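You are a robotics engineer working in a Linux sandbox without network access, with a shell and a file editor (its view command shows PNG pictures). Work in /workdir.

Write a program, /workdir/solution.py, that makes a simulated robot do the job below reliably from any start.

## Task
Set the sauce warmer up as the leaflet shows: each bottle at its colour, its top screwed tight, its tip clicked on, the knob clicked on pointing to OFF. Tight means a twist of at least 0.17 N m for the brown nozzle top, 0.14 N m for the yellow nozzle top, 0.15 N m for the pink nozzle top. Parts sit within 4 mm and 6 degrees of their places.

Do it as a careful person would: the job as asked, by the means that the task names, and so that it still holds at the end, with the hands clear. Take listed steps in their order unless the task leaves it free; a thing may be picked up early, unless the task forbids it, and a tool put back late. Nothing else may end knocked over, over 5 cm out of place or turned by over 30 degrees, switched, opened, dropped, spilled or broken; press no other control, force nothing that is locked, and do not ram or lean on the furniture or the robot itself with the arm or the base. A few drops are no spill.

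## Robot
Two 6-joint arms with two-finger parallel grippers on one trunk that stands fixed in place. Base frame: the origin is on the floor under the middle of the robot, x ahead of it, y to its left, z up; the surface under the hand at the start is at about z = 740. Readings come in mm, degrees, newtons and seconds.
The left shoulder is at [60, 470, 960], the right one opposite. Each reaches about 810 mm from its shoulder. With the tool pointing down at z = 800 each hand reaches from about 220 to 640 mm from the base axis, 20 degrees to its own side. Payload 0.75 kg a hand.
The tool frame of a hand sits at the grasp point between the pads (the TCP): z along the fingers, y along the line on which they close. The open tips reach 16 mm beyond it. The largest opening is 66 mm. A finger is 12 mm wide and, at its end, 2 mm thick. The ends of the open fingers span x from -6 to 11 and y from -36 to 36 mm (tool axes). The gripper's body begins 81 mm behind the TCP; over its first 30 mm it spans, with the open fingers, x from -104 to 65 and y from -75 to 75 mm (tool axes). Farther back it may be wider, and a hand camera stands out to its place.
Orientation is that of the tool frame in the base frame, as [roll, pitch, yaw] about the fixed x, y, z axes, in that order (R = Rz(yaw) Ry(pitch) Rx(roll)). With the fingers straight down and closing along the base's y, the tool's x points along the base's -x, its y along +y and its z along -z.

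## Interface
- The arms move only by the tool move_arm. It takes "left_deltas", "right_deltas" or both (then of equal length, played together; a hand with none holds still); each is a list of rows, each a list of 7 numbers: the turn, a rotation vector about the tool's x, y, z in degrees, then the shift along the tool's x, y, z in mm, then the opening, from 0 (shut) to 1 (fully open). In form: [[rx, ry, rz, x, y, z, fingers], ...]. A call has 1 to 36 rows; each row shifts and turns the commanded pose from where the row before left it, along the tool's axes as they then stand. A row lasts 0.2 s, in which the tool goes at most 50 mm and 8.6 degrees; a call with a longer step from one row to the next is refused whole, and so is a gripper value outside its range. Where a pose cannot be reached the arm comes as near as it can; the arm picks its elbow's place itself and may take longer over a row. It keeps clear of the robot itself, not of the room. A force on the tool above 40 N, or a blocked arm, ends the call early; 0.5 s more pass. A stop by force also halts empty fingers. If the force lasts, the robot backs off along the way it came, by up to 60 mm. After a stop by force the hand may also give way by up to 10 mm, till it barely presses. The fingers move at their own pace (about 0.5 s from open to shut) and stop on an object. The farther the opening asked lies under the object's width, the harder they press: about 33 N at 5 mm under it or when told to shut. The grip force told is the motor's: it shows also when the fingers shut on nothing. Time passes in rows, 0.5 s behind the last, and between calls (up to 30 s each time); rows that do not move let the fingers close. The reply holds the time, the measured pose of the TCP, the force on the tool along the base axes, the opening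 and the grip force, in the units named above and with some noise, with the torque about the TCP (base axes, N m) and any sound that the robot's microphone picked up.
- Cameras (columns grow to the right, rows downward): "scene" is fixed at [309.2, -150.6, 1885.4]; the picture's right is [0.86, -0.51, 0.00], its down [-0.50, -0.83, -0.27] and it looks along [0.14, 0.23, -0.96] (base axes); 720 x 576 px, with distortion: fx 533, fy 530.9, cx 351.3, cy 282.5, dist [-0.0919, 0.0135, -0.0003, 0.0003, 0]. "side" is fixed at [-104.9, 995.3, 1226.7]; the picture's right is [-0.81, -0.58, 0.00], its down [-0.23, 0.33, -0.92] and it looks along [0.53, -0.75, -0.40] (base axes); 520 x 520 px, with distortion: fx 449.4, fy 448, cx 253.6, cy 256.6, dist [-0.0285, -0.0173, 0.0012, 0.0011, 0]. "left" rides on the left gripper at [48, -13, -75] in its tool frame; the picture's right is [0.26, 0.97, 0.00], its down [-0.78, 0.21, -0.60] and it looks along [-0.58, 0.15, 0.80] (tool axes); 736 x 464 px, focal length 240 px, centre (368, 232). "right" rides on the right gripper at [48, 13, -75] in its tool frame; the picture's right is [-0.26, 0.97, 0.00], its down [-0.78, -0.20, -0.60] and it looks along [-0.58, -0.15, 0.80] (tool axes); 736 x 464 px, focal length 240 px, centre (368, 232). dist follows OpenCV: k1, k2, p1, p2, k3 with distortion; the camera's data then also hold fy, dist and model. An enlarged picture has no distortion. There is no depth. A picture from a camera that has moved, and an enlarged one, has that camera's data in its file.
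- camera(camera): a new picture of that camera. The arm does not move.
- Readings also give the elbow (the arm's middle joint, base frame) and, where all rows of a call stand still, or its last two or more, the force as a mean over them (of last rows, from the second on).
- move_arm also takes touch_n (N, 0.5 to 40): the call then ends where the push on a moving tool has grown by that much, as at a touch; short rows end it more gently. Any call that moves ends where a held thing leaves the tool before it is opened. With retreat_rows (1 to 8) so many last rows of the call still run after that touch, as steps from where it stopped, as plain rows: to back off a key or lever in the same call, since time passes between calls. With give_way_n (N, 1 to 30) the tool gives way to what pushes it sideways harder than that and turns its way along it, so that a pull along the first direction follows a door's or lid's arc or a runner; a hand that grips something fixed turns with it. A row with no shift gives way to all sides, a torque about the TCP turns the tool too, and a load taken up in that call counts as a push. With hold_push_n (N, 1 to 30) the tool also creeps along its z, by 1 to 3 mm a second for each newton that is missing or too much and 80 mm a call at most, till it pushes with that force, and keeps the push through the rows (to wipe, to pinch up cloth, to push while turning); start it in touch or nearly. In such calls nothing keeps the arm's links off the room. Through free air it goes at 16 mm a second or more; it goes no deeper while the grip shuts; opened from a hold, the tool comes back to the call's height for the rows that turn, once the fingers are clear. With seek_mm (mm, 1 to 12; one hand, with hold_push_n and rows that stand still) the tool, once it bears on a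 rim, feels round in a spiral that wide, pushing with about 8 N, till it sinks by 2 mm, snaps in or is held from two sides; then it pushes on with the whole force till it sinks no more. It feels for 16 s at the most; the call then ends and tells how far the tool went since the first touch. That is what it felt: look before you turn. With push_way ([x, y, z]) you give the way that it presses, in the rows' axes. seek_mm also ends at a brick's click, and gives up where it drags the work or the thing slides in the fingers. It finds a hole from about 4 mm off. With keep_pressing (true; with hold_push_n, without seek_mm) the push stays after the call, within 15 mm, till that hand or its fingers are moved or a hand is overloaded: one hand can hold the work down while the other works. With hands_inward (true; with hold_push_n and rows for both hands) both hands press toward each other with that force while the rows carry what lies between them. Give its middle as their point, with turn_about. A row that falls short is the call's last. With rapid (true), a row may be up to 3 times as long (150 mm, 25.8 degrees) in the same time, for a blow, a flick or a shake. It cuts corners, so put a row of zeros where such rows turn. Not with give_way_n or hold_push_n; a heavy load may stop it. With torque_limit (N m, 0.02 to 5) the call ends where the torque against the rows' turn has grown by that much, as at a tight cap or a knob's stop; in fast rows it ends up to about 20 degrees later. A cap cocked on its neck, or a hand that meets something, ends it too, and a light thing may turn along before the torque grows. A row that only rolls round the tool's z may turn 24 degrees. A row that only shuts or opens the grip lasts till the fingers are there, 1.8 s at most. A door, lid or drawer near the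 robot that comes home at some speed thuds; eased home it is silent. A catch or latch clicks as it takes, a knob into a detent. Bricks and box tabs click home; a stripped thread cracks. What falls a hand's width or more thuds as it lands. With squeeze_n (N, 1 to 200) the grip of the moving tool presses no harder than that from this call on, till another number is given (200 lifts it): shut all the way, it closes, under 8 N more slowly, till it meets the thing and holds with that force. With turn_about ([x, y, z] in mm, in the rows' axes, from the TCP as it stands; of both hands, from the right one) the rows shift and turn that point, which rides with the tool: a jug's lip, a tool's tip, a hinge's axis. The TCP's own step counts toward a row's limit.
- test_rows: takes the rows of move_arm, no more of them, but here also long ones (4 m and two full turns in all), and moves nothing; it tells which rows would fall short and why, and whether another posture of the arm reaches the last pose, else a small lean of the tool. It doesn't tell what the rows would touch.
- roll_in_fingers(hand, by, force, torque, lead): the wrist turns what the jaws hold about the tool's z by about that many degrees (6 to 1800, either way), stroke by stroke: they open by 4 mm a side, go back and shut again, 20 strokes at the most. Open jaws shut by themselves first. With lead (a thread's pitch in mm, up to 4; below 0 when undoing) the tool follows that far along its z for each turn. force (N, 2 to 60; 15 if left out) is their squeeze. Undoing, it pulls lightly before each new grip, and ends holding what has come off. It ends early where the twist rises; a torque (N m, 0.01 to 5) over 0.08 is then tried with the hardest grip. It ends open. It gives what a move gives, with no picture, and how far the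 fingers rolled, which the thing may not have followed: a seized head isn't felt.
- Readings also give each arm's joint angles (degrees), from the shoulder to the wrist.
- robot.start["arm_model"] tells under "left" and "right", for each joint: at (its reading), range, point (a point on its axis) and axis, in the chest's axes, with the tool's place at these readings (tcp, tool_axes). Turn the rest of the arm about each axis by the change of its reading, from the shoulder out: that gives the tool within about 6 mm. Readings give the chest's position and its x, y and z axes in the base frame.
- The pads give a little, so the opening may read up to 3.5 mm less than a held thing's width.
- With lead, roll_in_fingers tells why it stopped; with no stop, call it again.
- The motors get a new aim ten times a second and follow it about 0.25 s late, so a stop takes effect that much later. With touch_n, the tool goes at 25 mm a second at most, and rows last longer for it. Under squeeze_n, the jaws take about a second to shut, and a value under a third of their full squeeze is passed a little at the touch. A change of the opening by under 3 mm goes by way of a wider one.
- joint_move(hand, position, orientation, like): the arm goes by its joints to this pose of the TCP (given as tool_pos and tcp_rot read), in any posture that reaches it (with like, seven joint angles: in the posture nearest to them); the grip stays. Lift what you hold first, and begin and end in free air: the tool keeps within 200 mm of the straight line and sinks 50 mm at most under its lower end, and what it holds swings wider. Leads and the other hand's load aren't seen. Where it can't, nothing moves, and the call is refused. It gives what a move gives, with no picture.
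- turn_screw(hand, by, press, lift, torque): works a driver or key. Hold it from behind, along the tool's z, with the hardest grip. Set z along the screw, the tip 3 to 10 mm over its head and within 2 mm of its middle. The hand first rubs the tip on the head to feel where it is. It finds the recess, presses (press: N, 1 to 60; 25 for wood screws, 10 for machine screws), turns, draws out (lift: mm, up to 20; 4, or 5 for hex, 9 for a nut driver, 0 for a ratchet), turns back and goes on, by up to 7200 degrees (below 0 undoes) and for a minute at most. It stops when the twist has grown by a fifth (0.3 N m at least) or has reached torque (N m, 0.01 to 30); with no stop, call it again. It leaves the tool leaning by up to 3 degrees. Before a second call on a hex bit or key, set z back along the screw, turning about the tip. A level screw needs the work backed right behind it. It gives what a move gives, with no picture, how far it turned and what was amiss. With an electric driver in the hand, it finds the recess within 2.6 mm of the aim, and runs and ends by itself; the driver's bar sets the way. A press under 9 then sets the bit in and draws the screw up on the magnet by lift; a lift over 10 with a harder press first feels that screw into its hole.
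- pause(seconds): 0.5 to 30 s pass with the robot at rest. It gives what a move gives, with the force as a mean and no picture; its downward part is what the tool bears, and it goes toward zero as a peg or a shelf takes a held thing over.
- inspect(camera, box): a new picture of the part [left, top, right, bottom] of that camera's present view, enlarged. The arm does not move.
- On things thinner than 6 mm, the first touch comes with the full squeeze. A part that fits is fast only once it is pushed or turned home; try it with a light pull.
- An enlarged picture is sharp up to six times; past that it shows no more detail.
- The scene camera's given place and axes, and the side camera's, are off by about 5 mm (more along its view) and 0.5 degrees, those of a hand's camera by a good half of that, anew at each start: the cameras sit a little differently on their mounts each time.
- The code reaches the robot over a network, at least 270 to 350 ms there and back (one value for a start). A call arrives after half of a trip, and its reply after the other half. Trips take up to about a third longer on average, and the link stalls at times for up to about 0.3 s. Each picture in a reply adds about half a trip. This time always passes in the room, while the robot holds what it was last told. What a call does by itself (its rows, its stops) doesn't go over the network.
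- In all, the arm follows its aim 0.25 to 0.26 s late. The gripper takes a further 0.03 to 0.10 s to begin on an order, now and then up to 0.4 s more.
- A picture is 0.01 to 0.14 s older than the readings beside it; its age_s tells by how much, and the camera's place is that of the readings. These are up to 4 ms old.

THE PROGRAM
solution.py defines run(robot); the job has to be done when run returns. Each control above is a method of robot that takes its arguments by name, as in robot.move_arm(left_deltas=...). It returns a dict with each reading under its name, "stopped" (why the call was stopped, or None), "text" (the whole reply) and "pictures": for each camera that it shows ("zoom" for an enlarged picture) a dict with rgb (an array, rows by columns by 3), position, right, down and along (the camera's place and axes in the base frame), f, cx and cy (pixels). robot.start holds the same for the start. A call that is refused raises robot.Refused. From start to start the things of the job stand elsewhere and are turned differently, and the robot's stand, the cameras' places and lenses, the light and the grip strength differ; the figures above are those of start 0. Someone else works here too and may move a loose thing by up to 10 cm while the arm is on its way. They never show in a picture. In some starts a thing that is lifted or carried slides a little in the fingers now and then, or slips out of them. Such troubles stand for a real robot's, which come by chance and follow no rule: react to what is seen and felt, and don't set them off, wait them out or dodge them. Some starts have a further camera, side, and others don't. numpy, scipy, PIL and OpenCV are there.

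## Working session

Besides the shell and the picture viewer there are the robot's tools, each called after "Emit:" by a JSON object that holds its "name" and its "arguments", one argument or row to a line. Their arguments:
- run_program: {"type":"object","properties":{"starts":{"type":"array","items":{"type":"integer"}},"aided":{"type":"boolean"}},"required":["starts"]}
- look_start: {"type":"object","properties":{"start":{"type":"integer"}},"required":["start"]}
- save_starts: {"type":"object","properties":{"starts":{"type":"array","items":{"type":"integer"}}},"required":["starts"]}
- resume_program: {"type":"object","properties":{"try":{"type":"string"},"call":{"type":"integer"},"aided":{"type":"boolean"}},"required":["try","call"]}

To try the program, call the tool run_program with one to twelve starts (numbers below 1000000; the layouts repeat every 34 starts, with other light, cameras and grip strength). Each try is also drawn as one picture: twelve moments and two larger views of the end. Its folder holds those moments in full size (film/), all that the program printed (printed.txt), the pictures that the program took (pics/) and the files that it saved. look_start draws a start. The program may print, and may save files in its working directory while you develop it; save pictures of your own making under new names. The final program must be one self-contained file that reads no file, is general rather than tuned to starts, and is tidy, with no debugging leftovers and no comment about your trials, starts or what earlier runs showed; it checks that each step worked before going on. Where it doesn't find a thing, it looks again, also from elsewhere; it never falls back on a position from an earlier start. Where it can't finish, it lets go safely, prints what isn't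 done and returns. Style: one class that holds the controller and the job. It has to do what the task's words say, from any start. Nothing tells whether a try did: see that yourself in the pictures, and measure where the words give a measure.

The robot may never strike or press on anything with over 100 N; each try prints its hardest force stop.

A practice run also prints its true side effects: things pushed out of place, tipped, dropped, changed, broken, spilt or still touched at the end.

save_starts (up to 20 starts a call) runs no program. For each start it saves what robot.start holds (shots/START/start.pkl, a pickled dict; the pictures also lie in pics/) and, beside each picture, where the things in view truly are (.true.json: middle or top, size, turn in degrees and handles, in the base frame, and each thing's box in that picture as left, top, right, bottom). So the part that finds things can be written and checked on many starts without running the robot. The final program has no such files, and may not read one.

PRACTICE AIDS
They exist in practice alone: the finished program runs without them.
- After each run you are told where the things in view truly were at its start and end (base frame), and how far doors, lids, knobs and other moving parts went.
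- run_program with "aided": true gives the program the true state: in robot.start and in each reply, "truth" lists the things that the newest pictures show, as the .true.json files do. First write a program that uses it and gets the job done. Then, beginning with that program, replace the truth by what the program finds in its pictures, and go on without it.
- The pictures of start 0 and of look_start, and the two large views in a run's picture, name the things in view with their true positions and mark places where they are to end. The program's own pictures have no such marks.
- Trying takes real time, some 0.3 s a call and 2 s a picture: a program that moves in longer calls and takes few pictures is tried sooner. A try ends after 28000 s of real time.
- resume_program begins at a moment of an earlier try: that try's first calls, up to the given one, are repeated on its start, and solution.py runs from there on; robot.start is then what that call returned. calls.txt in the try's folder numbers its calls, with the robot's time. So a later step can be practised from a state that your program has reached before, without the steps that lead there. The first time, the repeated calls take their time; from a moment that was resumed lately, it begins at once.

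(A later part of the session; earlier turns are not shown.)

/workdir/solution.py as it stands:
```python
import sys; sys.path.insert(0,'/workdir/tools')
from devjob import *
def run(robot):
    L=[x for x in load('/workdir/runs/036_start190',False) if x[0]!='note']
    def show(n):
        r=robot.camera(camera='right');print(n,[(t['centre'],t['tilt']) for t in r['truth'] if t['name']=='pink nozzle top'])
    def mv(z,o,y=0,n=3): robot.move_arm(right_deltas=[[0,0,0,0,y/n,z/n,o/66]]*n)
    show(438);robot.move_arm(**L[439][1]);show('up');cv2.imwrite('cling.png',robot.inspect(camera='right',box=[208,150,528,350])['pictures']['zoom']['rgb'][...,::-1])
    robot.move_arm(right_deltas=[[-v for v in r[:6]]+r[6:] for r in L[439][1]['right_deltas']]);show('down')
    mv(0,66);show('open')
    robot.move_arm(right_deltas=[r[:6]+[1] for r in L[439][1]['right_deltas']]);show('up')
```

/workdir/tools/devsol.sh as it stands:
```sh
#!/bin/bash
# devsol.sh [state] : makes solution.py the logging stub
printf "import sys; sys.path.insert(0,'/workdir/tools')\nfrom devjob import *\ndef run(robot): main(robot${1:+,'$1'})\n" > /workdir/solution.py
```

```bash
cd /workdir && cat src/e_ctrl.py
```

```text
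from d_see import *  #DEV


# ----------------------------------------------------------------------------------------------
# The controller and the job
# ----------------------------------------------------------------------------------------------
MOST_EXTRA = np.radians([0.4, 1.5, 1.2, 0.6, 0.8, 0.6])
YIELD = np.radians([0, 0.4, 0.3, 4.0, 1.4, 0]) / 1000        # a joint's give under 1 N mm
STAND_FRONT, STAND_TOP, WALL = 180.0, 835.0, 850.0
TABLE_AREA, TABLE_MARGIN = ((225, 800), (-560, 800)), 45.0
PARK = {"left": pose([270, 520, 1090], tool_down(0)), "right": pose([270, -470, 1090], tool_down(0))}
TUCKED = pose([225, -190, 1110], tool_down(55 * DEG))
PARTS = (["pan", "plate"] + [f"{colour} {kind}" for kind in ("bottle", "top", "tip")
                             for colour in COLOURS] + ["knob"])
LOOK_GAP = {"pan": 22, "plate": 25, "bottle": 20, "top": 70, "tip": 45, "knob": 50}
TRIALS = [rot_z(k * 137.5 * DEG)[:, 0] * 1.1 * math.sqrt(k) for k in range(6)]
SPIRAL = np.array([rot_z(k * 45 * DEG)[:, 0] * (1 + k / 8) for k in range(64)]).reshape(4, 16, 3)
LONG_STROKE, SHORT_STROKE = np.linspace(-140, 140, 36) * DEG, np.linspace(-20, 20, 11) * DEG
LEANS = [0 * UP] + [rot_z(k * 60 * DEG)[:, 0] * 11 * DEG for k in range(6)]
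STROKE_OPENING = 52.0
CRAMPED = 50.0                                               # the cost of a pose with hardly any room
SURE = 0.5                                                   # the share of edges met in a sure fit


class SauceWarmerJob:
    """Finds the parts, corrects the arms' readings by what the cameras see, and assembles."""

    def __init__(self, robot):
        self.robot = robot
        self.reading = robot.start
        self.white = {camera: white_of(p) for camera, p in robot.start["pictures"].items()}
        self.offsets = {hand: np.zeros(6) for hand in HANDS}        # true less read joint angles
        self.mounts = {camera: np.zeros(6) for camera in HANDS + ("scene",)}
        self.aim = {hand: None for hand in HANDS}                   # the commanded pose, if known
        self.ways = {hand: np.zeros(6) for hand in HANDS}           # how each joint last turned
        self.extra = {hand: np.zeros((2, 6)) for hand in HANDS}     # lag learnt, back and forth
        self.jaws = {hand: FULL_OPENING for hand in HANDS}          # the opening asked for
        self.where = {}                                             # part: its pose
        self.held = {}                                              # hand: (part, pose in the tool)
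        self.fallen = {}                                            # part astray: its last pose
        self.heard = ""                                             # the sounds since last cleared
        self.table = None                                           # corners of its usable top
        self.holes = {}                                             # colour: its hole, from -1 to 1
        self.missed = []                                            # (part, place where it wasn't)
        self.fitted = []                                            # parts in the warmer
        self.turned = {}                                            # top not yet tight: its turn
        self.home = None                                            # the warmer's place, while aside
        self.retrying = False

    # ------------------------------------------------------------------ readings and plain moves
    def joints(self, hand):
        """The arm's true joint angles."""
        read = np.radians(self.reading[hand + "_joint angles"])[[0, 1, 3, 4, 5, 6]]
        read *= [-1, 1, 1, -1, 1, -1] if hand == "left" else 1
        J = jacobian(hand, read)[:3]
        miss = self.reading[hand + "_tool_pos"] - forward(hand, read)[:3, 3]
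        return read + J.T @ np.linalg.solve(J @ J.T + 1e3 * np.eye(3), miss) + self.offsets[hand]

    def tool(self, hand):
        return forward(hand, self.joints(hand))

    def opening(self, hand):
        return self.reading[hand + "_opening"]

    def command(self, hand, q, push=0.0):
        """The pose to command for true joint angles and a downward push (N): the joints sag, trail
        by their friction and give under the load."""
        _, _, points = forward(hand, q, True)
        out = np.linalg.norm((points[3] - points[0])[:2])
        sag = np.radians([0, -0.003 * out, -0.25, 0, 0, 0])
        friction = np.radians([0.1, 0.2 + 0.0018 * out, 0.35, 0.1, 0.18, 0.18])
        ways, (back, forth) = self.ways[hand], self.extra[hand]
        lag = sag + ways * friction + ((1 - ways) * back + (1 + ways) * forth) / 2
        return forward(hand, q - self.offsets[hand] + lag - push * YIELD * jacobian(hand, q)[2])

    def relax(self, hand):
        """Commands the pose that holds the arm where it is, which ends any push."""
        self.ways[hand][:] = 0
        aim = self.command(hand, self.joints(hand))
        angles = Rotation.from_matrix(aim[:3, :3]).as_euler("xyz", degrees=True)
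        try:
            self.reading = self.robot.joint_move(hand=hand, position=aim[:3, 3].tolist(),
                                                 orientation=angles.tolist(),
                                                 like=self.reading[hand + "_joint angles"])
            self.aim[hand] = aim
        except self.robot.Refused as refusal:  #DEV
            self.trace("   NOTE relax refused", refusal)  #DEV
#KEEP        except self.robot.Refused:
            if self.aim[hand] is None:
                self.aim[hand] = forward(hand, self.joints(hand) - self.offsets[hand])

    def lose(self, hand):
        """Notes that the held part has slipped out of the fingers, and where."""
        name, grip = self.held.pop(hand)
        self.aim[hand] = None
        if name == "housing":
            self.where[name] = self.tool(hand) @ grip
        else:
            self.fallen[name] = self.tool(hand) @ grip
        self.trace("LOST", name, self.tool(hand) @ grip)  #DEV
        raise RuntimeError(f"the {name} slipped out of the {hand} hand")

    def send(self, hand, steps, **options):
        """Plays steps (a turn in degrees and a shift, in the tool's axes); tells why it stopped."""
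        rows = [[float(v) for v in step] + [self.jaws[hand] / FULL_OPENING] for step in steps]
        for first in range(0, len(rows), 36):
            self.reading = self.robot.move_arm(**{hand + "_deltas": rows[first:first + 36]}, **options)
            self.heard += " ".join(line for line in self.reading["text"].splitlines()
                                   if line.startswith("heard"))
            self.noted(hand)  #DEV
            if self.reading["stopped"]:
                break
        if "left the tool" in (self.reading["stopped"] or "") and hand in self.held:
            self.lose(hand)
        if self.reading["stopped"] or "out of reach" in self.reading["text"]:
            self.aim[hand] = None
        elif self.aim[hand] is not None:
            for row in rows:
                self.aim[hand] = self.aim[hand] @ pose(row[3:6], rot(np.radians(row[:3])))
        return self.reading["stopped"]

    def follow(self, hand, path, rest=2, learn=0.0, push=0.0, since=None, **options):
        """Moves through joint angles, a row each, from the present ones or those of `since`;
        `learn` takes that share of the miss to heart."""
        if self.aim[hand] is None:
            self.relax(hand)
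        before, aim, steps = self.joints(hand) if since is None else since, self.aim[hand], []
        for q, force in zip(path, np.broadcast_to(push, len(path))):
            turning = np.clip(np.abs(q - before) / (0.04 * DEG) - 0.5, 0, 1)
            self.ways[hand] += (np.sign(q - before) - self.ways[hand]) * turning
            step = inv(aim) @ self.command(hand, q, force)
            turn, shift = rotvec(step[:3, :3]), step[:3, 3]
            count = int(max(np.linalg.norm(turn) / (8.5 * DEG), np.linalg.norm(shift) / 49)) + 1
            steps += [np.r_[turn / DEG, rot(-turn * k / count) @ shift] / count for k in range(count)]
            before, aim = q, aim @ step
        stopped = self.send(hand, steps + [np.zeros(6)] * rest, **options)
        if self.aim[hand] is not None:
            shares = np.clip(1 + np.outer((-1, 1), self.ways[hand]), 0, 1)
            self.extra[hand] = np.clip(self.extra[hand] + learn * shares * (before - self.joints(hand)),
                                       -MOST_EXTRA, MOST_EXTRA)
        return stopped

    def set_jaws(self, hand, opening, **options):
        self.jaws[hand] = min(opening, FULL_OPENING)
        self.send(hand, np.zeros((3, 6)), **options)

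    @staticmethod
    def straight(hand, start, goal, count):
        """Joint angles along the straight line between two poses (None where out of reach)."""
        turn = rotvec(start[:3, :3].T @ goal[:3, :3])
        return [inverse(hand, pose(start[:3, 3] + s * (goal[:3, 3] - start[:3, 3]),
                                   start[:3, :3] @ rot(s * turn)))
                for s in np.arange(1, count + 1) / count]

    def glide(self, hand, goal, pace=12.0, **options):
        """Moves the tool straight to a pose, `pace` mm a row."""
        start = self.tool(hand)
        step = inv(start) @ goal
        length = max(np.linalg.norm(step[:3, 3]), 150 * np.linalg.norm(rotvec(step[:3, :3])))
        path = self.straight(hand, start, goal, int(length / pace) + 1)
        stopped = self.follow(hand, [q for q in path if q is not None], **options)
        if stopped:
            raise RuntimeError(f"the {hand} arm was {stopped}")

    def settle(self, hand, goal, within=0.7, height=2.0, tries=5):
        """Corrects the tool's pose until it reads right, leaving small errors to the light joints.
        After so many tries it grows less particular."""
        for slack in [1] * tries + [1.4, 1.7, 2, 2.5, 3, 4]:
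            q = self.joints(hand)
            now = forward(hand, q)
            miss = np.r_[goal[:3, 3] - now[:3, 3], rotvec(goal[:3, :3] @ now[:3, :3].T)]
            self.trace("settle", miss[:3], miss[3:] / DEG)  #DEV
            level_right = max(abs(miss[2]) / height, np.linalg.norm(miss[3:]) / DEG / (0.6 + within / 2)) < slack
            if level_right and np.linalg.norm(miss[:2]) < within * slack:
                return
            weights = np.r_[3, 3, 0.6, [2 / DEG] * 3]
            moving = [0, 3, 4, 5] if level_right and np.linalg.norm(miss[:2]) < 2.5 else list(range(6))
            J = jacobian(hand, q)[:, moving] * weights[:, None]
            q[moving] += np.linalg.solve(J.T @ J + np.eye(len(moving)) * (0.3 / DEG) ** 2,
                                         J.T @ (miss * weights))
            if self.follow(hand, [q], learn=0.7 / slack):
                return

    # ------------------------------------------------------------------ clear paths
    def reach(self, hand, T, bend=28.0):
        """Joint angles for a pose that lies well within the arm's range, else None."""
        q = inverse(hand, T)
        if q is None or q[2] - UPPER_BEND < bend * DEG or q[4] < 14 * DEG:
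            return None
        read = q - self.offsets[hand]
        return q if np.all((read > JOINT_LOW) & (read < JOINT_HIGH)) else None

    def arm_balls(self, hand, q, opening, load=None):
        """Balls round the arm, the hand and its load (a part and its pose in the tool)."""
        T, _, points = forward(hand, q, True)
        balls = hand_balls(opening)
        if load:
            body = shape_of(load[0])
            skin = apply(load[1], np.vstack([body.corners[::2], body.edges[::4, :3]]))
            balls = np.vstack([balls, np.c_[skin, np.ones(len(skin))]])
        forearm = points[2] + np.outer(np.linspace(0, 0.9, 7), points[3] - points[2])
        return np.vstack([np.c_[apply(T, balls[:, :3]), balls[:, 3]], np.c_[forearm, np.full(7, 34)]])

    def clearance(self, balls, ignore=(), where=None):
        """The least gap between balls and the things round them, the table's top aside."""
        points, radii = balls[:, :3], balls[:, 3]
        gap = np.min(np.minimum(np.maximum(points[:, 0] - STAND_FRONT, points[:, 2] - STAND_TOP),
                                WALL - points[:, 0]) - radii)
        for name, T in (where or self.where).items():
            if name not in ignore:
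                body = shape_of(name)
                local = (points - T[:3, 3]) @ T[:3, :3]
                near = np.linalg.norm(local - body.middle, axis=1) - radii - body.bound < min(gap, 60)
                if near.any():
                    gap = min(gap, np.min(distance(body, local[near]) - radii[near]))
        return min(gap, 60.0)

    def raised(self, hand, T, height):
        """The pose lifted to a height, and drawn in toward the shoulder as far as that needs."""
        inward = unit((SHOULDER[hand] - T[:3, 3]) * [1, 1, 0])
        for pull in range(0, 300, 10):
            lifted = shifted(T, UP * max(height - T[2, 3], 0) + inward * pull)
            if height <= T[2, 3] or self.reach(hand, lifted, 20) is not None:
                return lifted
        return T

    def route(self, hand, goal):
        """Joint angles up, across and down to the goal, no higher than it takes to keep clear."""
        start = self.tool(hand)
        opening = max(self.jaws[hand], self.opening(hand))

        def gap_at(q):
            balls = self.arm_balls(hand, q, opening, self.held.get(hand))
            return min(self.clearance(balls), np.min(balls[:, 2] - balls[:, 3]) - TABLE + 12)

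        ends = [(T[:3, 3], gap_at(q)) for T, q in ((start, self.joints(hand)),
                                                   (goal, inverse(hand, goal)))]
        best = (-np.inf, None)
        for height in np.arange(min(start[2, 3], goal[2, 3]), 1200, 30):
            first, last = self.raised(hand, start, height), self.raised(hand, goal, height)
            up, down = (self.straight(hand, a, b, int(np.linalg.norm((a - b)[:3, 3]) / 15) + 1)
                        for a, b in ((start, first), (last, goal)))
            if any(q is None for q in up + down):
                continue
            across = inverse(hand, last) - up[-1]
            count = int(np.max(np.abs(across) * [600, 600, 400, 200, 200, 120]) / 15) + 1
            path = up + [up[-1] + across * k / count for k in range(1, count + 1)] + down
            worst = 0.0
            for q in path:
                at = forward(hand, q)[:3, 3]
                wanted = min([25.0] + [min(gap, 8) - 1 + 0.3 * np.linalg.norm((at - end)[:2])
                                       for end, gap in ends])
                worst = min(worst, gap_at(q) - wanted)
                if worst <= best[0]:
                    break
            best = max(best, (worst, path), key=lambda pair: pair[0])
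            if worst >= 0:
                break
        if best[0] < -15:
            raise RuntimeError(f"the {hand} arm has no clear way")
        return np.array([self.joints(hand)] + best[1])

    def travel(self, hand, goal, pace=42.0):
        """Takes the tool to a pose by a clear route, starting and stopping gently."""
        other = HANDS[hand == "left"]
        if goal is not PARK[hand] and np.linalg.norm((self.tool(other) - PARK[other])[:3, 3]) > 60:
            self.travel(other, PARK[other])
        path = self.route(hand, goal)
        poses = [forward(hand, q) for q in path]
        rows = np.cumsum([0] + [max(np.linalg.norm((a - b)[:3, 3]) / pace, 1e-6,
                                    np.linalg.norm(rotvec(a[:3, :3].T @ b[:3, :3])) / (8.2 * DEG))
                                for a, b in zip(poses, poses[1:])])
        count = math.ceil(rows[-1]) + 3
        speeds = np.minimum(1, np.minimum(np.arange(1, count + 1) / 3, np.arange(count, 0, -1) / 4) ** 1.3)
        times = np.cumsum(speeds) / speeds.sum() * rows[-1]
        stopped = self.follow(hand, np.array([np.interp(times, rows, angles) for angles in path.T]).T)
        if stopped:
            raise RuntimeError(f"the {hand} arm was {stopped}")
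```

```bash
cd /workdir && cat src/f_look.py
```

```text
from e_ctrl import *  #DEV
class SauceWarmerJob(SauceWarmerJob):  #DEV

    # ------------------------------------------------------------------ looking
    def look(self, camera, around=None):
        """A new view; `around` (points in the base frame) asks for an enlarged one of them."""
        if around is None:
            picture = self.robot.camera(camera=camera)["pictures"][camera]
        else:
            whole = make_view(self.robot.start["pictures"][camera], 1)
            whole.camera, whole.read = camera, self.joints(camera) - self.offsets[camera]
            size = np.array(whole.image.shape[1::-1])
            pixels = np.clip(project(whole, apply(inv(self.eye(whole)), around)), 0, size)
            half = size / 2 * np.clip(np.max((np.ptp(pixels, axis=0) + 24) / size), 1 / 5, 0.95)
            middle = np.clip((pixels.min(0) + pixels.max(0)) / 2, half, size - half)
            box = [int(v) for v in np.r_[middle - half, middle + half]]
            picture = self.robot.inspect(camera=camera, box=box)["pictures"]["zoom"]
        view = make_view(picture, self.white[camera])
        view.camera, view.read = camera, None
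        if camera in HANDS:
            view.read = inverse(camera, view.told @ inv(MOUNT[camera]))
            view.fingers = fingers_shape(self.opening(camera))
            view.free = free_mask(view, self.own_fingers(view))
        else:
            view.free = free_mask(view, [(shape_of(name), inv(self.eye(view)) @ self.tool(hand) @ grip, 0)
                                         for hand, (name, grip) in self.held.items()])
            balls = np.vstack([self.arm_balls(hand, self.joints(hand), FULL_OPENING) for hand in HANDS])
            for middle, radius in zip(apply(inv(view.told), balls[:, :3]), balls[:, 3] + 12):
                if middle[2] > radius:
                    cv2.circle(view.free, project(view, middle).astype(int).tolist(),
                               int(radius * view.f / middle[2]), 0, -1)
        return view

    def mount(self, camera):
        return nudged(MOUNT[camera], self.mounts[camera], np.zeros(3))

    def eye(self, view):
        """Where the camera truly was."""
        if view.camera in HANDS:
            return forward(view.camera, view.read + self.offsets[view.camera]) @ self.mount(view.camera)
        return nudged(view.told, self.mounts[view.camera], np.zeros(3))

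    def own_fingers(self, view):
        return [(view.fingers, inv(self.mount(view.camera)), 1.5)] if view.camera in HANDS else []

    def blockers(self, view, name):
        """All that may hide a part in this view, in the camera's frame."""
        back = inv(self.eye(view))
        found = self.own_fingers(view)
        found += [(shape_of(other), back @ T, -0.5 if other in self.fitted + ["housing"] else 1.5)
                  for other, T in self.where.items() if other != name]
        if self.held.get(view.camera, (name,))[0] != name:
            other, grip = self.held[view.camera]
            found.append((shape_of(other), inv(self.mount(view.camera)) @ grip, 1.5))
        return found

    def rate_poses(self, name, views, poses, step, exact):
        """How well the part, at each of the poses, fits all the views together. Exact rating is for
        poses that lie close together."""
        body = shape_of(name)
        total, weights = np.zeros(len(poses)), np.zeros(len(poses))
        middles = placed_at(poses, body.middle[None])[:, 0]
        for view in views:
            back, blockers = inv(self.eye(view)), self.blockers(view, name)
            ahead = apply(back, middles)
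            inside = np.abs(project(view, ahead) / view.image.shape[1::-1] - 0.5).max(1) < 0.6
            if not exact and body.bound < 40:
                inside[inside] = in_sight(ahead[inside], blockers)
            inside = np.flatnonzero(inside | (exact and inside.any()))
            for first in range(0, len(inside), 8000):
                some = inside[first:first + 8000]
                seen = np.float32(back) @ poses[some]
                if body.profile.size and not exact:
                    to_eye = -np.einsum("nij,ni->nj", seen[:, :3, :3], seen[:, :3, 3])
                    seen = seen @ spins(np.arctan2(to_eye[:, 1], to_eye[:, 0]))
                score, shown = rate(view, name, seen, step, blockers if exact else None)
                total[some] += score * shown ** 2
                weights[some] += shown ** 2
        return total / (weights + 0.15 + 0.04 * len(views))

    def search(self, name, views, area=TABLE_AREA):
        """The likeliest pose of a part that stands on the table within an area, and its score."""
        body = shape_of(name)
        step = float(np.clip(body.radius / 3.5, 4, 12 if body.radius > 150 else 10))
        turn = 1.3 * step / body.radius
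        yaws = [0.0] if body.profile.size else np.arange(0, body.period, turn)
        if name == "leaflet":
            yaws = np.arange(-120 * DEG, -60 * DEG, turn)
        places = np.stack(np.meshgrid(*(np.arange(*span, step) for span in area), yaws), -1).reshape(-1, 3)
        for other, T in self.where.items():
            if other != name and other not in self.fitted:
                feet = apply(inv(T), level(places, TABLE))
                span = np.abs(shape_of(other).corners).max(0) * (0.8 if shape_of(other).profile.size else 1)
                places = places[np.any(np.abs(feet) > span, axis=1)]
        misses = np.zeros(len(places))
        for other, place in self.missed:
            misses += (other == name) & (np.linalg.norm(places[:, :2] - place[:2], axis=1) < 2.5 * step)
        places = places[misses < 2]
        scores = self.rate_poses(name, views, upright(places), step, False)
        near = np.linspace(-1, 1, 7)
        yaws = np.arange(-15, 16) * 12 * DEG if name == "knob" else near * turn if body.period else [0.0]
        best = (0.0, None)
        for _ in range(6):
            place = places[scores.argmax()]
            same = np.linalg.norm(places[:, :2] - place[:2], axis=1) < 3 * step
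            scores[same & (np.abs(wrap(places[:, 2] - place[2], body.period or 1)) < 3 * turn)] = -1
            close = upright(place + grid(near * step, near * step, yaws))
            rated = self.rate_poses(name, views, close, step / 2.5, True)
            if rated.max() > best[0]:
                best = (float(rated.max()), close[rated.argmax()].astype(float))
        for view in views:
            view.layers.clear()
        self.trace("search", name, round(best[0], 2), best[1])  #DEV
        return best

    def search_fallen(self, name, views, area, last):
        """The likeliest pose, and its score, of a part that may lie any way up on the table or on
        other things, most likely near its last pose."""
        body, rng, count = shape_of(name), np.random.default_rng(len(self.missed)), 40000
        step = float(np.clip(body.radius / 3.5, 4, 10))
        spread = step * np.diag([1 / body.bound] * 2 + [bool(body.period) / body.radius] + [1] * 3)
        heights = relief({other: T for other, T in self.where.items() if other != name})
        strewn = rng.normal(size=(count, 3)) * (35, 35, math.pi if body.profile.size else 0.25)
        places = np.vstack([strewn + np.r_[apply(last, body.middle)[:2], yaw_of(last)],
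                            rng.uniform(*np.transpose([*area, (0, 2 * math.pi)]), (count, 3))])
        alike = [other for other in PARTS if kind_of(other) == kind_of(name) and other not in self.fitted]
        seats = [self.seat(other) for other in alike if holder_of(other) in self.fitted + ["housing"]]
        starts = []
        for tilt in LYING[kind_of(name)]:
            poses = tumbled(name, places, tilt * DEG, rng)
            for size in (1.2, 0.7, 0):
                poses[:, 2, 3] += buried(heights, body, poses)
                scores = self.rate_poses(name, views, poses, step, False)
                if size:
                    poses = np.vstack(poses[np.argsort(-scores)[:300], None]
                                      @ scattered(body, np.eye(4), size * spread, 101))
            ends = placed_at(poses, body.middle + np.array([0 * UP, body.bound / 2 * UP]))
            for _ in range(8):
                starts.append(poses[scores.argmax()])
                scores[np.abs(ends - ends[scores.argmax()]).max((1, 2)) < 1.5 * step] = -1
        best = (0.0, None)
        for T in seats + starts:
            for size in (0.8, 0.5, 0.3, 0.15):
                close = scattered(body, T, size * spread, 401)
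                rated = self.rate_poses(name, views, close, max(size, 0.4) * step, True)
                T = close[rated.argmax()]
            depth = buried(cv2.erode(heights, np.ones((11, 11))), body, T[None])[0]
            depth = min(buried(cv2.dilate(heights, np.ones((11, 11))), body, T[None])[0], max(depth, 0))
            seated = any(np.abs(T - seat)[:3, 3].max() < 6 for seat in seats)
            score = rated.max() - (0 if seated else 0.01 * max(abs(depth) - 4, 0))
            self.candidate(score, rated.max(), depth, T)  #DEV
            best = max(best, (score, T), key=lambda pair: pair[0])
        self.trace("search fallen", name, round(best[0], 2), best[1])  #DEV
        return best

    # ------------------------------------------------------------------ survey and calibration
    def calibrate(self, sightings, fingers):
        """Finds the joints' offsets, the cameras' mounts and the parts' places that agree best with
        the sightings (view, part, its fit) and with where each hand's camera sees its fingers."""
        names = sorted({name for _, name, _ in sightings})
        places = {name: self.where[name] for name in names}
        noise = np.diag(np.r_[[0.15 * DEG] * 3, [0.5] * 3] ** 2)

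        def root(information):
            values, vectors = np.linalg.eigh(np.linalg.solve(np.eye(6) + information @ noise, information))
            return (vectors * np.sqrt(np.maximum(values, 0))).T

        roots = [root(fit.information) for _, _, fit in sightings]
        finger_roots = {hand: 3 * root(fit.information) for hand, fit in fingers.items()}
        offset = np.radians([1.2, 0.6, 0.8, 3, 1.5, 3])
        mount = np.r_[[0.2 * DEG] * 3, [2.5] * 3]
        scale = np.r_[offset, offset, mount, mount, [0.4 * DEG] * 3, 4, 4, 8,
                      np.tile([0.3, 30, 30], len(names))]

        def misfit(fit, expected, about):
            D = inv(fit.pose) @ expected
            return np.r_[(D[[2, 0, 1], [1, 2, 0]] - D[[1, 2, 0], [2, 0, 1]]) / 2, apply(D, about) - about]

        def residuals(x):
            values = x * scale
            self.offsets = dict(zip(HANDS, values[:12].reshape(2, 6)))
            self.mounts = dict(zip(HANDS + ("scene",), values[12:30].reshape(3, 6)))
            for name, (yaw, dx, dy) in zip(names, values[30:].reshape(-1, 3)):
                turn = rot_z(yaw if shape_of(name).period else 0)
                self.where[name] = places[name] @ pose([dx, dy, 0], turn)
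            backs = {id(view): view for view, _, _ in sightings}
            backs = {key: inv(self.eye(view)) for key, view in backs.items()}
            misses = [R @ misfit(fit, backs[id(view)] @ self.where[name], shape_of(name).middle)
                      for R, (view, name, fit) in zip(roots, sightings)]
            misses += [finger_roots[hand] @ misfit(fit, inv(self.mount(hand)), fit.about)
                       for hand, fit in fingers.items()]
            misses = np.array(misses)
            sizes = np.sum(misses ** 2, axis=1, keepdims=True) / 9 + 1e-9
            return np.r_[(misses * np.sqrt(np.log1p(sizes) / sizes)).ravel(), x]

        start = np.concatenate(list(self.offsets.values()) + list(self.mounts.values())
                               + [np.zeros(3 * len(names))]) / scale
        result = least_squares(residuals, start, method="lm", max_nfev=25 * len(start), ftol=1e-4)
        residuals(result.x)
        self.trace("calibrate", len(sightings), round(result.cost, 1), *[np.degrees(v) for v in self.offsets.values()], *[v[3:] for v in self.mounts.values()])  #DEV

    def fit_fingers(self, views):
        """Where the open fingers stand in a hand's camera: they alone stay sharp in the mean picture."""
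        view = SimpleNamespace(**{**vars(views[0]), "image": sum(v.image for v in views) / len(views)})
        nominal = inv(MOUNT[view.camera])
        fits = [fit_edges(view, view.fingers, nominal @ pose(shift), np.diag([0.25 * DEG] * 3 + [4] * 3),
                          6, prior=nominal) for shift in grid((-3, 0, 3), (-3, 0, 3), (0,))]
        fit = max(fits, key=lambda f: f.support)
        fit.about = view.fingers.middle
        back = nominal @ inv(fit.pose)
        self.mounts[view.camera] = np.r_[rotvec(back[:3, :3]), back[:3, 3]]
        self.trace("fingers", view.camera, fit.support, back[:3, 3])  #DEV
        return fit

    def first_sighting(self, view, housing):
        """Finds the housing in the view of a hand whose true turn isn't known yet."""
        tool = forward(view.camera, view.read)
        poses = turns(grid(*[np.arange(-9, 9.1, 1.2) * DEG] * 2, np.arange(-9, 10, 1.5) * DEG))
        poses[len(poses) // 2] = np.eye(4)
        poses = inv(self.mount(view.camera)) @ poses @ (inv(tool) @ housing)
        score, shown = rate(view, "housing", poses, 7, self.own_fingers(view))
        fits = [fit_edges(view, SHAPES["housing"], poses[k], np.diag([0.05] * 3 + [15] * 3), 7,
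                          self.own_fingers(view)) for k in np.argsort(-score * shown ** 0.3)[:16:2]]
        return max(fits, key=lambda f: f.support)

    def sightings(self, views, names, reach):
        found = []
        for view, name in itertools.product(views, names):
            T = inv(self.eye(view)) @ self.where[name]
            if T[2, 3] > 50 and shape_of(name).radius * view.f > 7 * np.linalg.norm(T[:3, 3]):
                fit = fit_edges(view, shape_of(name), T, np.diag([0.3 * DEG] * 3 + [1] * 3) * reach,
                                reach, self.blockers(view, name))
                if fit.support > 0.5 and fit.share > 0.5:
                    found.append((view, name, fit))
        return found

    def vantage(self, hand, point, distance_from, swing=0.0, lowest=0.0, short=0.0):
        """A clear pose from which the hand's camera sees a point, as nearly from above as may be;
        the tool points `short` of it."""
        heading = math.atan2(*(point - SHOULDER[hand])[1::-1])
        point = point - short * rot_z(heading + swing)[:, 0]
        for back, tilt in itertools.product(distance_from + np.arange(0, 400, 50), range(0, 56, 8)):
            R = tool_down(heading + swing, tilt * DEG, heading)
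            T = pose(point - back * R[:, 2], R)
            q = self.reach(hand, T, 35)
            if (q is not None and T[2, 3] > lowest
                    and self.clearance(self.arm_balls(hand, q, FULL_OPENING, self.held.get(hand))) > 25):
                return T
        raise RuntimeError(f"the {hand} hand finds no place to look from")

    def tour(self, hand, shift=(0, 0, 0)):
        """Views of the hand's half of the table."""
        side = 1 if hand == "left" else -1
        views = []
        for x, y, z, heading, tilt in ((330, 20, 1030, -25, 0), (400, 0, 1060, -5, 24),
                                       (490, 130, 1070, -75, 14), (430, 250, 1070, 0, 26),
                                       (480, 340, 1050, 50, 4), (340, 290, 1030, 0, 0)):
            y += 70 + (110 if hand == "left" and y > 200 else 0)
            self.travel(hand, pose(np.array([x, side * y, z]) + shift,
                                   tool_down(side * heading * DEG, tilt * DEG)))
            views.append(self.look(hand))
        return views

    def read_labels(self, views):
        """Gives each colour the hole behind its label."""
        tones = np.zeros((3, 3))
        for view, hole in itertools.product(views, (-1, 0, 1)):
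            label = grid(-35 + HOLE_PITCH * hole + np.arange(-30, 31, 4), (-57, -53, -49), (83.7,))
            pixels = project(view, apply(inv(self.eye(view)) @ self.where["housing"], label))[None]
            tones[hole + 1] += [np.mean(colour_map(sample(view.image, pixels), colour)
                                        * sample(view.free, pixels)) for colour in COLOURS]
        order = max(itertools.permutations(range(3)), key=lambda holes: tones[holes, range(3)].sum())
        self.holes = {colour: hole - 1 for colour, hole in zip(COLOURS, order)}
        self.trace("labels", tones, self.holes)  #DEV

    def find_table(self, views):
        """The least and greatest x and y between which the table is known to be: as far as things
        stand on it, and toward the robot as far as its surface looks the same."""
        feet = np.vstack([apply(T, shape_of(name).corners) for name, T in self.where.items()])[:, :2]
        low, high = feet.min(0), feet.max(0)
        xs = np.arange(low[0], low[0] - 150, -3)
        points = grid(xs, np.linspace(low[1], high[1], 90), (TABLE,)).reshape(len(xs), -1, 3)
        alike, seen = np.zeros((2, len(xs)))
        for view in views:
            pixels = project(view, apply(inv(self.eye(view)), points))
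            shade, shown = sample(view.image, pixels).mean(2), sample(view.free, pixels)
            alike += np.sum(shown * shown[0] * (np.abs(shade - shade[0]) < 0.25 * shade[0]), axis=1)
            seen += np.sum(shown * shown[0], axis=1)
        self.trace("table", low, high, xs[np.cumprod(alike > 0.6 * seen) > 0].min(initial=low[0]))  #DEV
        low[0] = np.min(xs[np.cumprod(alike > 0.6 * seen) > 0] + TABLE_MARGIN, initial=low[0])
        return low, high

    def sight_warmer(self, clues, toured):
        """Has both hands look at where the clues (views) show the housing. Gives their sightings of
        it, in those views and the first of their tours, if they do see it there."""
        self.where = {}
        housing = self.search("housing", clues)[1]
        if housing is None:
            return []
        self.where["housing"], close = housing, []
        for hand in HANDS[::-1]:
            close += [view for view in toured if view.camera == hand][:2]
            for swing, back in ((-30, 230), (25, 260)):
                self.travel(hand, self.vantage(hand, apply(housing, [0, 0, 84]), back, swing * DEG, 1020))
                close.append(self.look(hand))
        both_ways = [(T, [self.first_sighting(view, T) for view in close])
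                     for T in (housing, housing @ pose(rotation=rot_z(math.pi)))]
        for _, fits in both_ways: self.trace("first", np.array([f.support for f in fits]), np.array([f.share for f in fits]))  #DEV
        self.where["housing"], fits = max(both_ways, key=lambda way: sum(f.support for f in way[1]))
        best = np.reshape([fit.support for fit in fits], (2, 4)).max(1).repeat(4)
        return [(view, "housing", fit) for view, fit, most in zip(close, fits, best)
                if best.min() > 0.5 and fit.support > 0.72 * most and fit.share > 0.4]

    def survey(self):
        """Finds all parts, and with them the errors of the arms' readings and the cameras' mounts."""
        fingers, overviews, views = {}, [], []
        for hand in HANDS:
            own = self.tour(hand)
            fingers[hand] = self.fit_fingers(own)
            for view in own:
                view.free = free_mask(view, self.own_fingers(view))
            views += own
        for aside in (PARK["right"], TUCKED):
            self.travel("right", aside)
            overviews.append(self.look("scene"))
        close = self.sight_warmer(overviews, views) or self.sight_warmer(overviews + views, views)
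        if not close:
            raise RuntimeError("the warmer is nowhere to be seen")
        overview = max(overviews, key=lambda view: view.free.sum())
        views += [overview] + [view for view, _, _ in close if all(view is not v for v in views)]
        self.calibrate(close + self.sightings([overview], ["housing"], 8), fingers)
        large = ["leaflet", "plate", "pan"] + [f"{colour} bottle" for colour in COLOURS[::-1]]
        middling = [f"{colour} top" for colour in COLOURS[::-1]] + ["knob"]
        for names, reach in ((large, 7), (middling, 4), ([f"{c} tip" for c in COLOURS[::-1]], 0)):
            for name in names:
                score, T = self.search(name, views)
                if score > 0.25:
                    self.where[name] = T
            if reach:
                self.calibrate(self.sightings(views, list(self.where), reach), fingers)
        self.table = self.find_table(views)
        self.read_labels(views)
        if getattr(self, "log", None) is not None: self.views = views  #DEV
```

```bash
cd /workdir && cp -r src /tmp/src_040 && tools/devsol.sh && cat solution.py
```

```text
import sys; sys.path.insert(0,'/workdir/tools')
from devjob import *
def run(robot): main(robot)
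```

Emit:
{"name": "run_program", "arguments": {
  "starts": [204,220,221,224,226,229]
}}

```text
start 204: the program ran to its end; ended at 1521 s after 701 calls; force stops 1, the hardest at 40 N; side effects: none; picture: runs/040_start204/film.png
truly, at the start (base frame, mm): warmer housing middle [480.0, 181.0, 788.0], turned -91.0 degrees; water pan middle [602.0, 556.0, 782.0], turned -104.0 degrees; bottle plate middle [396.0, 563.0, 757.0], turned -94.0 degrees; brown squeeze bottle middle [605.0, -130.0, 814.0], turned 21.0 degrees; yellow squeeze bottle middle [568.0, -42.0, 814.0], turned 8.0 degrees; pink squeeze bottle middle [497.0, -132.0, 814.0], turned -178.0 degrees; brown nozzle top middle [483.0, -60.0, 761.0], turned -94.0 degrees; brown tip cap middle [259.0, -49.0, 749.0], turned 19.0 degrees; yellow nozzle top middle [367.0, -36.0, 761.0], turned 70.0 degrees; yellow tip cap middle [407.0, -311.0, 749.0], turned -104.0 degrees; pink nozzle top middle [505.0, -207.0, 761.0], turned -98.0 degrees; pink tip cap middle [347.0, 275.0, 749.0], turned 74.0 degrees; thermostat knob middle [337.0, 138.0, 753.0], turned 79.0 degrees; leaflet middle [721.0, 179.0, 873.0], turned -90.0 degrees
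truly, at the end (base frame, mm): warmer housing middle [480.0, 181.0, 788.0], turned -91.0 degrees; water pan middle [486.0, 213.0, 802.0], turned 89.0 degrees; bottle plate middle [485.0, 214.0, 851.0], turned -91.0 degrees; brown squeeze bottle middle [485.0, 284.0, 838.0], turned 73.0 degrees; yellow squeeze bottle middle [485.0, 214.0, 838.0], turned -129.0 degrees; pink squeeze bottle middle [483.0, 143.0, 838.0], turned -57.0 degrees; brown nozzle top middle [485.0, 284.0, 921.0], turned -38.0 degrees; brown tip cap middle [485.0, 284.0, 942.0], turned 25.0 degrees; yellow nozzle top middle [485.0, 214.0, 921.0], turned -140.0 degrees; yellow tip cap middle [485.0, 214.0, 942.0], turned -120.0 degrees; pink nozzle top middle [483.0, 143.0, 921.0], turned 44.0 degrees; pink tip cap middle [483.0, 143.0, 942.0], turned 88.0 degrees; thermostat knob middle [484.0, 62.0, 840.0], turned -91.0 degrees
fitted 12 real 1606 cpu 115

start 220: the program ran to its end; ended at 1689 s after 772 calls; force stops 2, the hardest at 40 N; side effects: none; picture: runs/040_start220/film.png
truly, at the start (base frame, mm): warmer housing middle [512.0, 197.0, 788.0], turned -80.0 degrees; water pan middle [612.0, 521.0, 782.0], turned 33.0 degrees; bottle plate middle [306.0, 422.0, 757.0], turned -100.0 degrees; brown squeeze bottle middle [600.0, -261.0, 814.0], turned -41.0 degrees; yellow squeeze bottle middle [506.0, -25.0, 814.0], turned 107.0 degrees; pink squeeze bottle middle [573.0, -123.0, 814.0], turned -81.0 degrees; brown nozzle top middle [358.0, -85.0, 761.0], turned 114.0 degrees; brown tip cap middle [422.0, -32.0, 749.0], turned 71.0 degrees; yellow nozzle top middle [470.0, -113.0, 761.0], turned -100.0 degrees; yellow tip cap middle [651.0, -194.0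, 749.0], turned -75.0 degrees; pink nozzle top middle [500.0, -271.0, 761.0], turned -60.0 degrees; pink tip cap middle [599.0, -38.0, 749.0], turned 92.0 degrees; thermostat knob middle [310.0, 132.0, 753.0], turned 20.0 degrees; leaflet middle [724.0, 190.0, 873.0], turned -90.0 degrees
truly, at the end (base frame, mm): warmer housing middle [512.0, 197.0, 788.0], turned -80.0 degrees; water pan middle [511.0, 230.0, 802.0], turned -81.0 degrees; bottle plate middle [511.0, 230.0, 851.0], turned -81.0 degrees; brown squeeze bottle middle [498.0, 301.0, 838.0], turned 156.0 degrees; yellow squeeze bottle middle [511.0, 229.0, 838.0], turned 21.0 degrees; pink squeeze bottle middle [522.0, 161.0, 838.0], turned 129.0 degrees; brown nozzle top middle [498.0, 301.0, 921.0], turned -45.0 degrees; brown tip cap middle [498.0, 301.0, 942.0], turned 95.0 degrees; yellow nozzle top middle [511.0, 229.0, 921.0], turned 98.0 degrees; yellow tip cap middle [511.0, 229.0, 942.0], turned -20.0 degrees; pink nozzle top middle [522.0, 161.0, 921.0], turned 140.0 degrees; pink tip cap middle [522.0, 161.0, 942.0], turned 132.0 degrees; thermostat knob middle [537.0, 80.0, 840.0], turned -81.0 degrees
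fitted 12 real 1744 cpu 112

start 221: the program ran to its end; ended at 1546 s after 691 calls; force stops 2, the hardest at 40 N; side effects: none; picture: runs/040_start221/film.png
truly, at the start (base frame, mm): warmer housing middle [498.0, 198.0, 788.0], turned -104.0 degrees; water pan middle [601.0, 506.0, 782.0], turned 10.0 degrees; bottle plate middle [344.0, 542.0, 757.0], turned -83.0 degrees; brown squeeze bottle middle [644.0, -96.0, 814.0], turned -152.0 degrees; yellow squeeze bottle middle [552.0, -35.0, 814.0], turned -92.0 degrees; pink squeeze bottle middle [539.0, -138.0, 814.0], turned 47.0 degrees; brown nozzle top middle [382.0, -68.0, 761.0], turned 120.0 degrees; brown tip cap middle [447.0, -141.0, 749.0], turned -45.0 degrees; yellow nozzle top middle [298.0, -59.0, 761.0], turned -151.0 degrees; yellow tip cap middle [344.0, -160.0, 749.0], turned -162.0 degrees; pink nozzle top middle [433.0, -204.0, 761.0], turned -99.0 degrees; pink tip cap middle [258.0, 109.0, 749.0], turned -167.0 degrees; thermostat knob middle [356.0, 15.0, 753.0], turned 163.0 degrees; leaflet middle [714.0, 195.0, 873.0], turned -90.0 degrees
truly, at the end (base frame, mm): warmer housing middle [498.0, 198.0, 788.0], turned -104.0 degrees; water pan middle [509.0, 229.0, 802.0], turned -104.0 degrees; bottle plate middle [508.0, 228.0, 851.0], turned -104.0 degrees; brown squeeze bottle middle [525.0, 298.0, 838.0], turned -78.0 degrees; yellow squeeze bottle middle [509.0, 228.0, 838.0], turned 69.0 degrees; pink squeeze bottle middle [490.0, 160.0, 838.0], turned 179.0 degrees; brown nozzle top middle [525.0, 298.0, 921.0], turned -130.0 degrees; brown tip cap middle [525.0, 298.0, 942.0], turned -43.0 degrees; yellow nozzle top middle [509.0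, 228.0, 921.0], turned -7.0 degrees; yellow tip cap middle [509.0, 228.0, 942.0], turned -161.0 degrees; pink nozzle top middle [490.0, 160.0, 921.0], turned 5.0 degrees; pink tip cap middle [490.0, 160.0, 942.0], turned -46.0 degrees; thermostat knob middle [475.0, 81.0, 840.0], turned -104.0 degrees
fitted 12 real 1584 cpu 135

start 224: the program ran to its end; ended at 1572 s after 751 calls; force stops 3, the hardest at 40 N; side effects: none; picture: runs/040_start224/film.png
truly, at the start (base frame, mm): warmer housing middle [554.0, 238.0, 788.0], turned -95.0 degrees; water pan middle [608.0, 637.0, 782.0], turned -69.0 degrees; bottle plate middle [421.0, 555.0, 757.0], turned -102.0 degrees; brown squeeze bottle middle [483.0, -284.0, 814.0], turned -24.0 degrees; yellow squeeze bottle middle [575.0, -18.0, 814.0], turned -88.0 degrees; pink squeeze bottle middle [643.0, -106.0, 814.0], turned 50.0 degrees; brown nozzle top middle [413.0, 116.0, 761.0], turned -130.0 degrees; brown tip cap middle [480.0, -106.0, 749.0], turned 27.0 degrees; yellow nozzle top middle [412.0, -86.0, 761.0], turned 38.0 degrees; yellow tip cap middle [552.0, -112.0, 749.0], turned 4.0 degrees; pink nozzle top middle [535.0, -194.0, 761.0], turned -134.0 degrees; pink tip cap middle [338.0, -109.0, 749.0], turned -91.0 degrees; thermostat knob middle [342.0, 117.0, 753.0], turned 50.0 degrees
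truly, at the end (base frame, mm): warmer housing middle [554.0, 238.0, 788.0], turned -95.0 degrees; water pan middle [561.0, 269.0, 802.0], turned -95.0 degrees; bottle plate middle [561.0, 269.0, 851.0], turned -95.0 degrees; brown squeeze bottle middle [566.0, 340.0, 838.0], turned 84.0 degrees; yellow squeeze bottle middle [560.0, 269.0, 838.0], turned 155.0 degrees; pink squeeze bottle middle [554.0, 200.0, 839.0], turned 167.0 degrees; brown nozzle top middle [566.0, 340.0, 921.0], turned -63.0 degrees; brown tip cap middle [566.0, 340.0, 942.0], turned 107.0 degrees; yellow nozzle top middle [560.0, 269.0, 921.0], turned -158.0 degrees; yellow tip cap middle [560.0, 269.0, 942.0], turned 95.0 degrees; pink nozzle top middle [554.0, 200.0, 921.0], turned 1.0 degrees; pink tip cap middle [554.0, 199.0, 942.0], turned -61.0 degrees; thermostat knob middle [548.0, 119.0, 840.0], turned -95.0 degrees
fitted 12 real 1706 cpu 120

start 226: the program ran to its end; ended at 1701 s after 762 calls; force stops 4, the hardest at 40 N; side effects: none; picture: runs/040_start226/film.png
truly, at the start (base frame, mm): warmer housing middle [517.0, 212.0, 788.0], turned -92.0 degrees; water pan middle [617.0, 582.0, 782.0], turned -100.0 degrees; bottle plate middle [432.0, 509.0, 757.0], turned -90.0 degrees; brown squeeze bottle middle [618.0, -241.0, 814.0], turned 77.0 degrees; yellow squeeze bottle middle [564.0, -21.0, 814.0], turned -31.0 degrees; pink squeeze bottle middle [580.0, -160.0, 814.0], turned 174.0 degrees; brown nozzle top middle [396.0, 35.0, 761.0], turned 42.0 degrees; brown tip cap middle [342.0, 70.0, 749.0], turned -107.0 degrees; yellow nozzle top middle [357.0, -163.0, 761.0], turned 140.0 degrees; yellow tip cap middle [349.0, -74.0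, 749.0], turned 173.0 degrees; pink nozzle top middle [410.0, -269.0, 761.0], turned -144.0 degrees; pink tip cap middle [540.0, -244.0, 749.0], turned -129.0 degrees; thermostat knob middle [387.0, 232.0, 753.0], turned -171.0 degrees
truly, at the end (base frame, mm): warmer housing middle [517.0, 212.0, 788.0], turned -92.0 degrees; water pan middle [523.0, 244.0, 802.0], turned 88.0 degrees; bottle plate middle [523.0, 245.0, 851.0], turned -92.0 degrees; brown squeeze bottle middle [525.0, 316.0, 838.0], turned -135.0 degrees; yellow squeeze bottle middle [522.0, 246.0, 838.0], turned -163.0 degrees; pink squeeze bottle middle [520.0, 175.0, 838.0], turned -124.0 degrees; brown nozzle top middle [525.0, 316.0, 921.0], turned 157.0 degrees; brown tip cap middle [525.0, 316.0, 942.0], turned -65.0 degrees; yellow nozzle top middle [522.0, 246.0, 921.0], turned -93.0 degrees; yellow tip cap middle [522.0, 246.0, 942.0], turned -159.0 degrees; pink nozzle top middle [520.0, 175.0, 921.0], turned -82.0 degrees; pink tip cap middle [520.0, 175.0, 942.0], turned -87.0 degrees; thermostat knob middle [519.0, 93.0, 840.0], turned -92.0 degrees
Trouble: the pan slipped out of the left hand.
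Trouble: the pan doesn't go in.
fitted 12 real 1718 cpu 125

start 229: the program ran to its end; ended at 1535 s after 700 calls; force stops 0; side effects: none; picture: runs/040_start229/film.png
truly, at the start (base frame, mm): warmer housing middle [514.0, 217.0, 788.0], turned -88.0 degrees; water pan middle [671.0, 511.0, 782.0], turned -169.0 degrees; bottle plate middle [442.0, 565.0, 757.0], turned -66.0 degrees; brown squeeze bottle middle [516.0, -225.0, 814.0], turned -177.0 degrees; yellow squeeze bottle middle [568.0, -21.0, 814.0], turned 134.0 degrees; pink squeeze bottle middle [555.0, -131.0, 814.0], turned -141.0 degrees; brown nozzle top middle [390.0, 87.0, 761.0], turned -28.0 degrees; brown tip cap middle [259.0, -38.0, 749.0], turned 29.0 degrees; yellow nozzle top middle [377.0, -42.0, 761.0], turned -45.0 degrees; yellow tip cap middle [557.0, -288.0, 749.0], turned 15.0 degrees; pink nozzle top middle [400.0, -289.0, 761.0], turned -142.0 degrees; pink tip cap middle [403.0, -200.0, 749.0], turned 66.0 degrees; thermostat knob middle [316.0, 28.0, 753.0], turned -113.0 degrees; leaflet middle [721.0, 174.0, 873.0], turned -89.0 degrees
truly, at the end (base frame, mm): warmer housing middle [514.0, 217.0, 788.0], turned -88.0 degrees; water pan middle [518.0, 248.0, 802.0], turned 92.0 degrees; bottle plate middle [519.0, 249.0, 851.0], turned -88.0 degrees; brown squeeze bottle middle [515.0, 320.0, 838.0], turned -74.0 degrees; yellow squeeze bottle middle [518.0, 249.0, 838.0], turned 42.0 degrees; pink squeeze bottle middle [520.0, 178.0, 838.0], turned 12.0 degrees; brown nozzle top middle [515.0, 320.0, 921.0], turned 28.0 degrees; brown tip cap middle [515.0, 320.0, 942.0], turned 47.0 degrees; yellow nozzle top middle [518.0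, 249.0, 921.0], turned 147.0 degrees; yellow tip cap middle [518.0, 249.0, 942.0], turned 19.0 degrees; pink nozzle top middle [520.0, 178.0, 921.0], turned 31.0 degrees; pink tip cap middle [520.0, 178.0, 942.0], turned 98.0 degrees; thermostat knob middle [523.0, 98.0, 840.0], turned -89.0 degrees
Trouble: the pan doesn't go in.
fitted 12 real 1632 cpu 136
```

```bash
cd /workdir; cat tools/tr.sh; grep -H "FAILED\|LOST\|CLINGS" runs/040_*/trace.txt | cut -c1-200; grep -n "plan pan" runs/040_start226/trace.txt runs/040_start229/trace.txt | cut -c1-220
```

```text
#!/bin/bash
# tr.sh RUN from to [exclude-regex]
awk -v a=${2:-0} -v b=${3:-99999} '$1+0>=a && $1+0<=b' /workdir/runs/$1/trace.txt | grep -Ev "${4:-search|settle|NOTE out}" | sed -E 's/^ *([0-9]+) +[0-9.]+ +/\1 /; s/NOTE stopped in row ([0-9]+) \(\w+ hand\): (.{18}).*/STOP \1 \2/; s/ op (\S+) .*/ op \1/' | cut -c1-170
runs/040_start226/trace.txt:  51  142.2 LOST pan <609.4 572.9 915.0 y78.0 t3.4>
runs/040_start226/trace.txt:  51  142.2 FAILED lose:101 < send:114 < follow:136 < travel:276 < place:212 < assemble:332 < work:368 the pan slipped out of the left hand
runs/040_start226/trace.txt:  89  235.0 FAILED insert:124 < place:213 < assemble:332 < work:368 the pan doesn't go in
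runs/040_start229/trace.txt:  69  175.5 FAILED insert:124 < place:213 < assemble:332 < work:368 the pan doesn't go in
runs/040_start226/trace.txt:26:  43  120.9 plan pan 5.16 left True <2.0 45.8 82.7 y180.0 t0.0> <523.0 239.1 760.1 y-91.9 t0.0>
runs/040_start226/trace.txt:39:  62  173.0 plan pan 6.67 left True <2.0 -45.8 82.7 y180.0 t0.0> <522.8 239.1 760.3 y-91.9 t0.0>
runs/040_start226/trace.txt:68: 101  260.5 plan pan 4.95 left True <2.0 -45.8 82.7 y180.0 t0.0> <522.9 239.0 760.0 y-91.9 t0.0>
runs/040_start229/trace.txt:26:  43  116.3 plan pan 5.87 left True <-1.7 45.8 84.4 y180.0 t16.0> <521.4 250.6 760.3 y-87.6 t0.0>
runs/040_start229/trace.txt:54:  81  201.6 plan pan 4.58 left True <2.0 -45.8 82.7 y180.0 t0.0> <521.2 250.6 760.6 y-87.7 t0.0>
```

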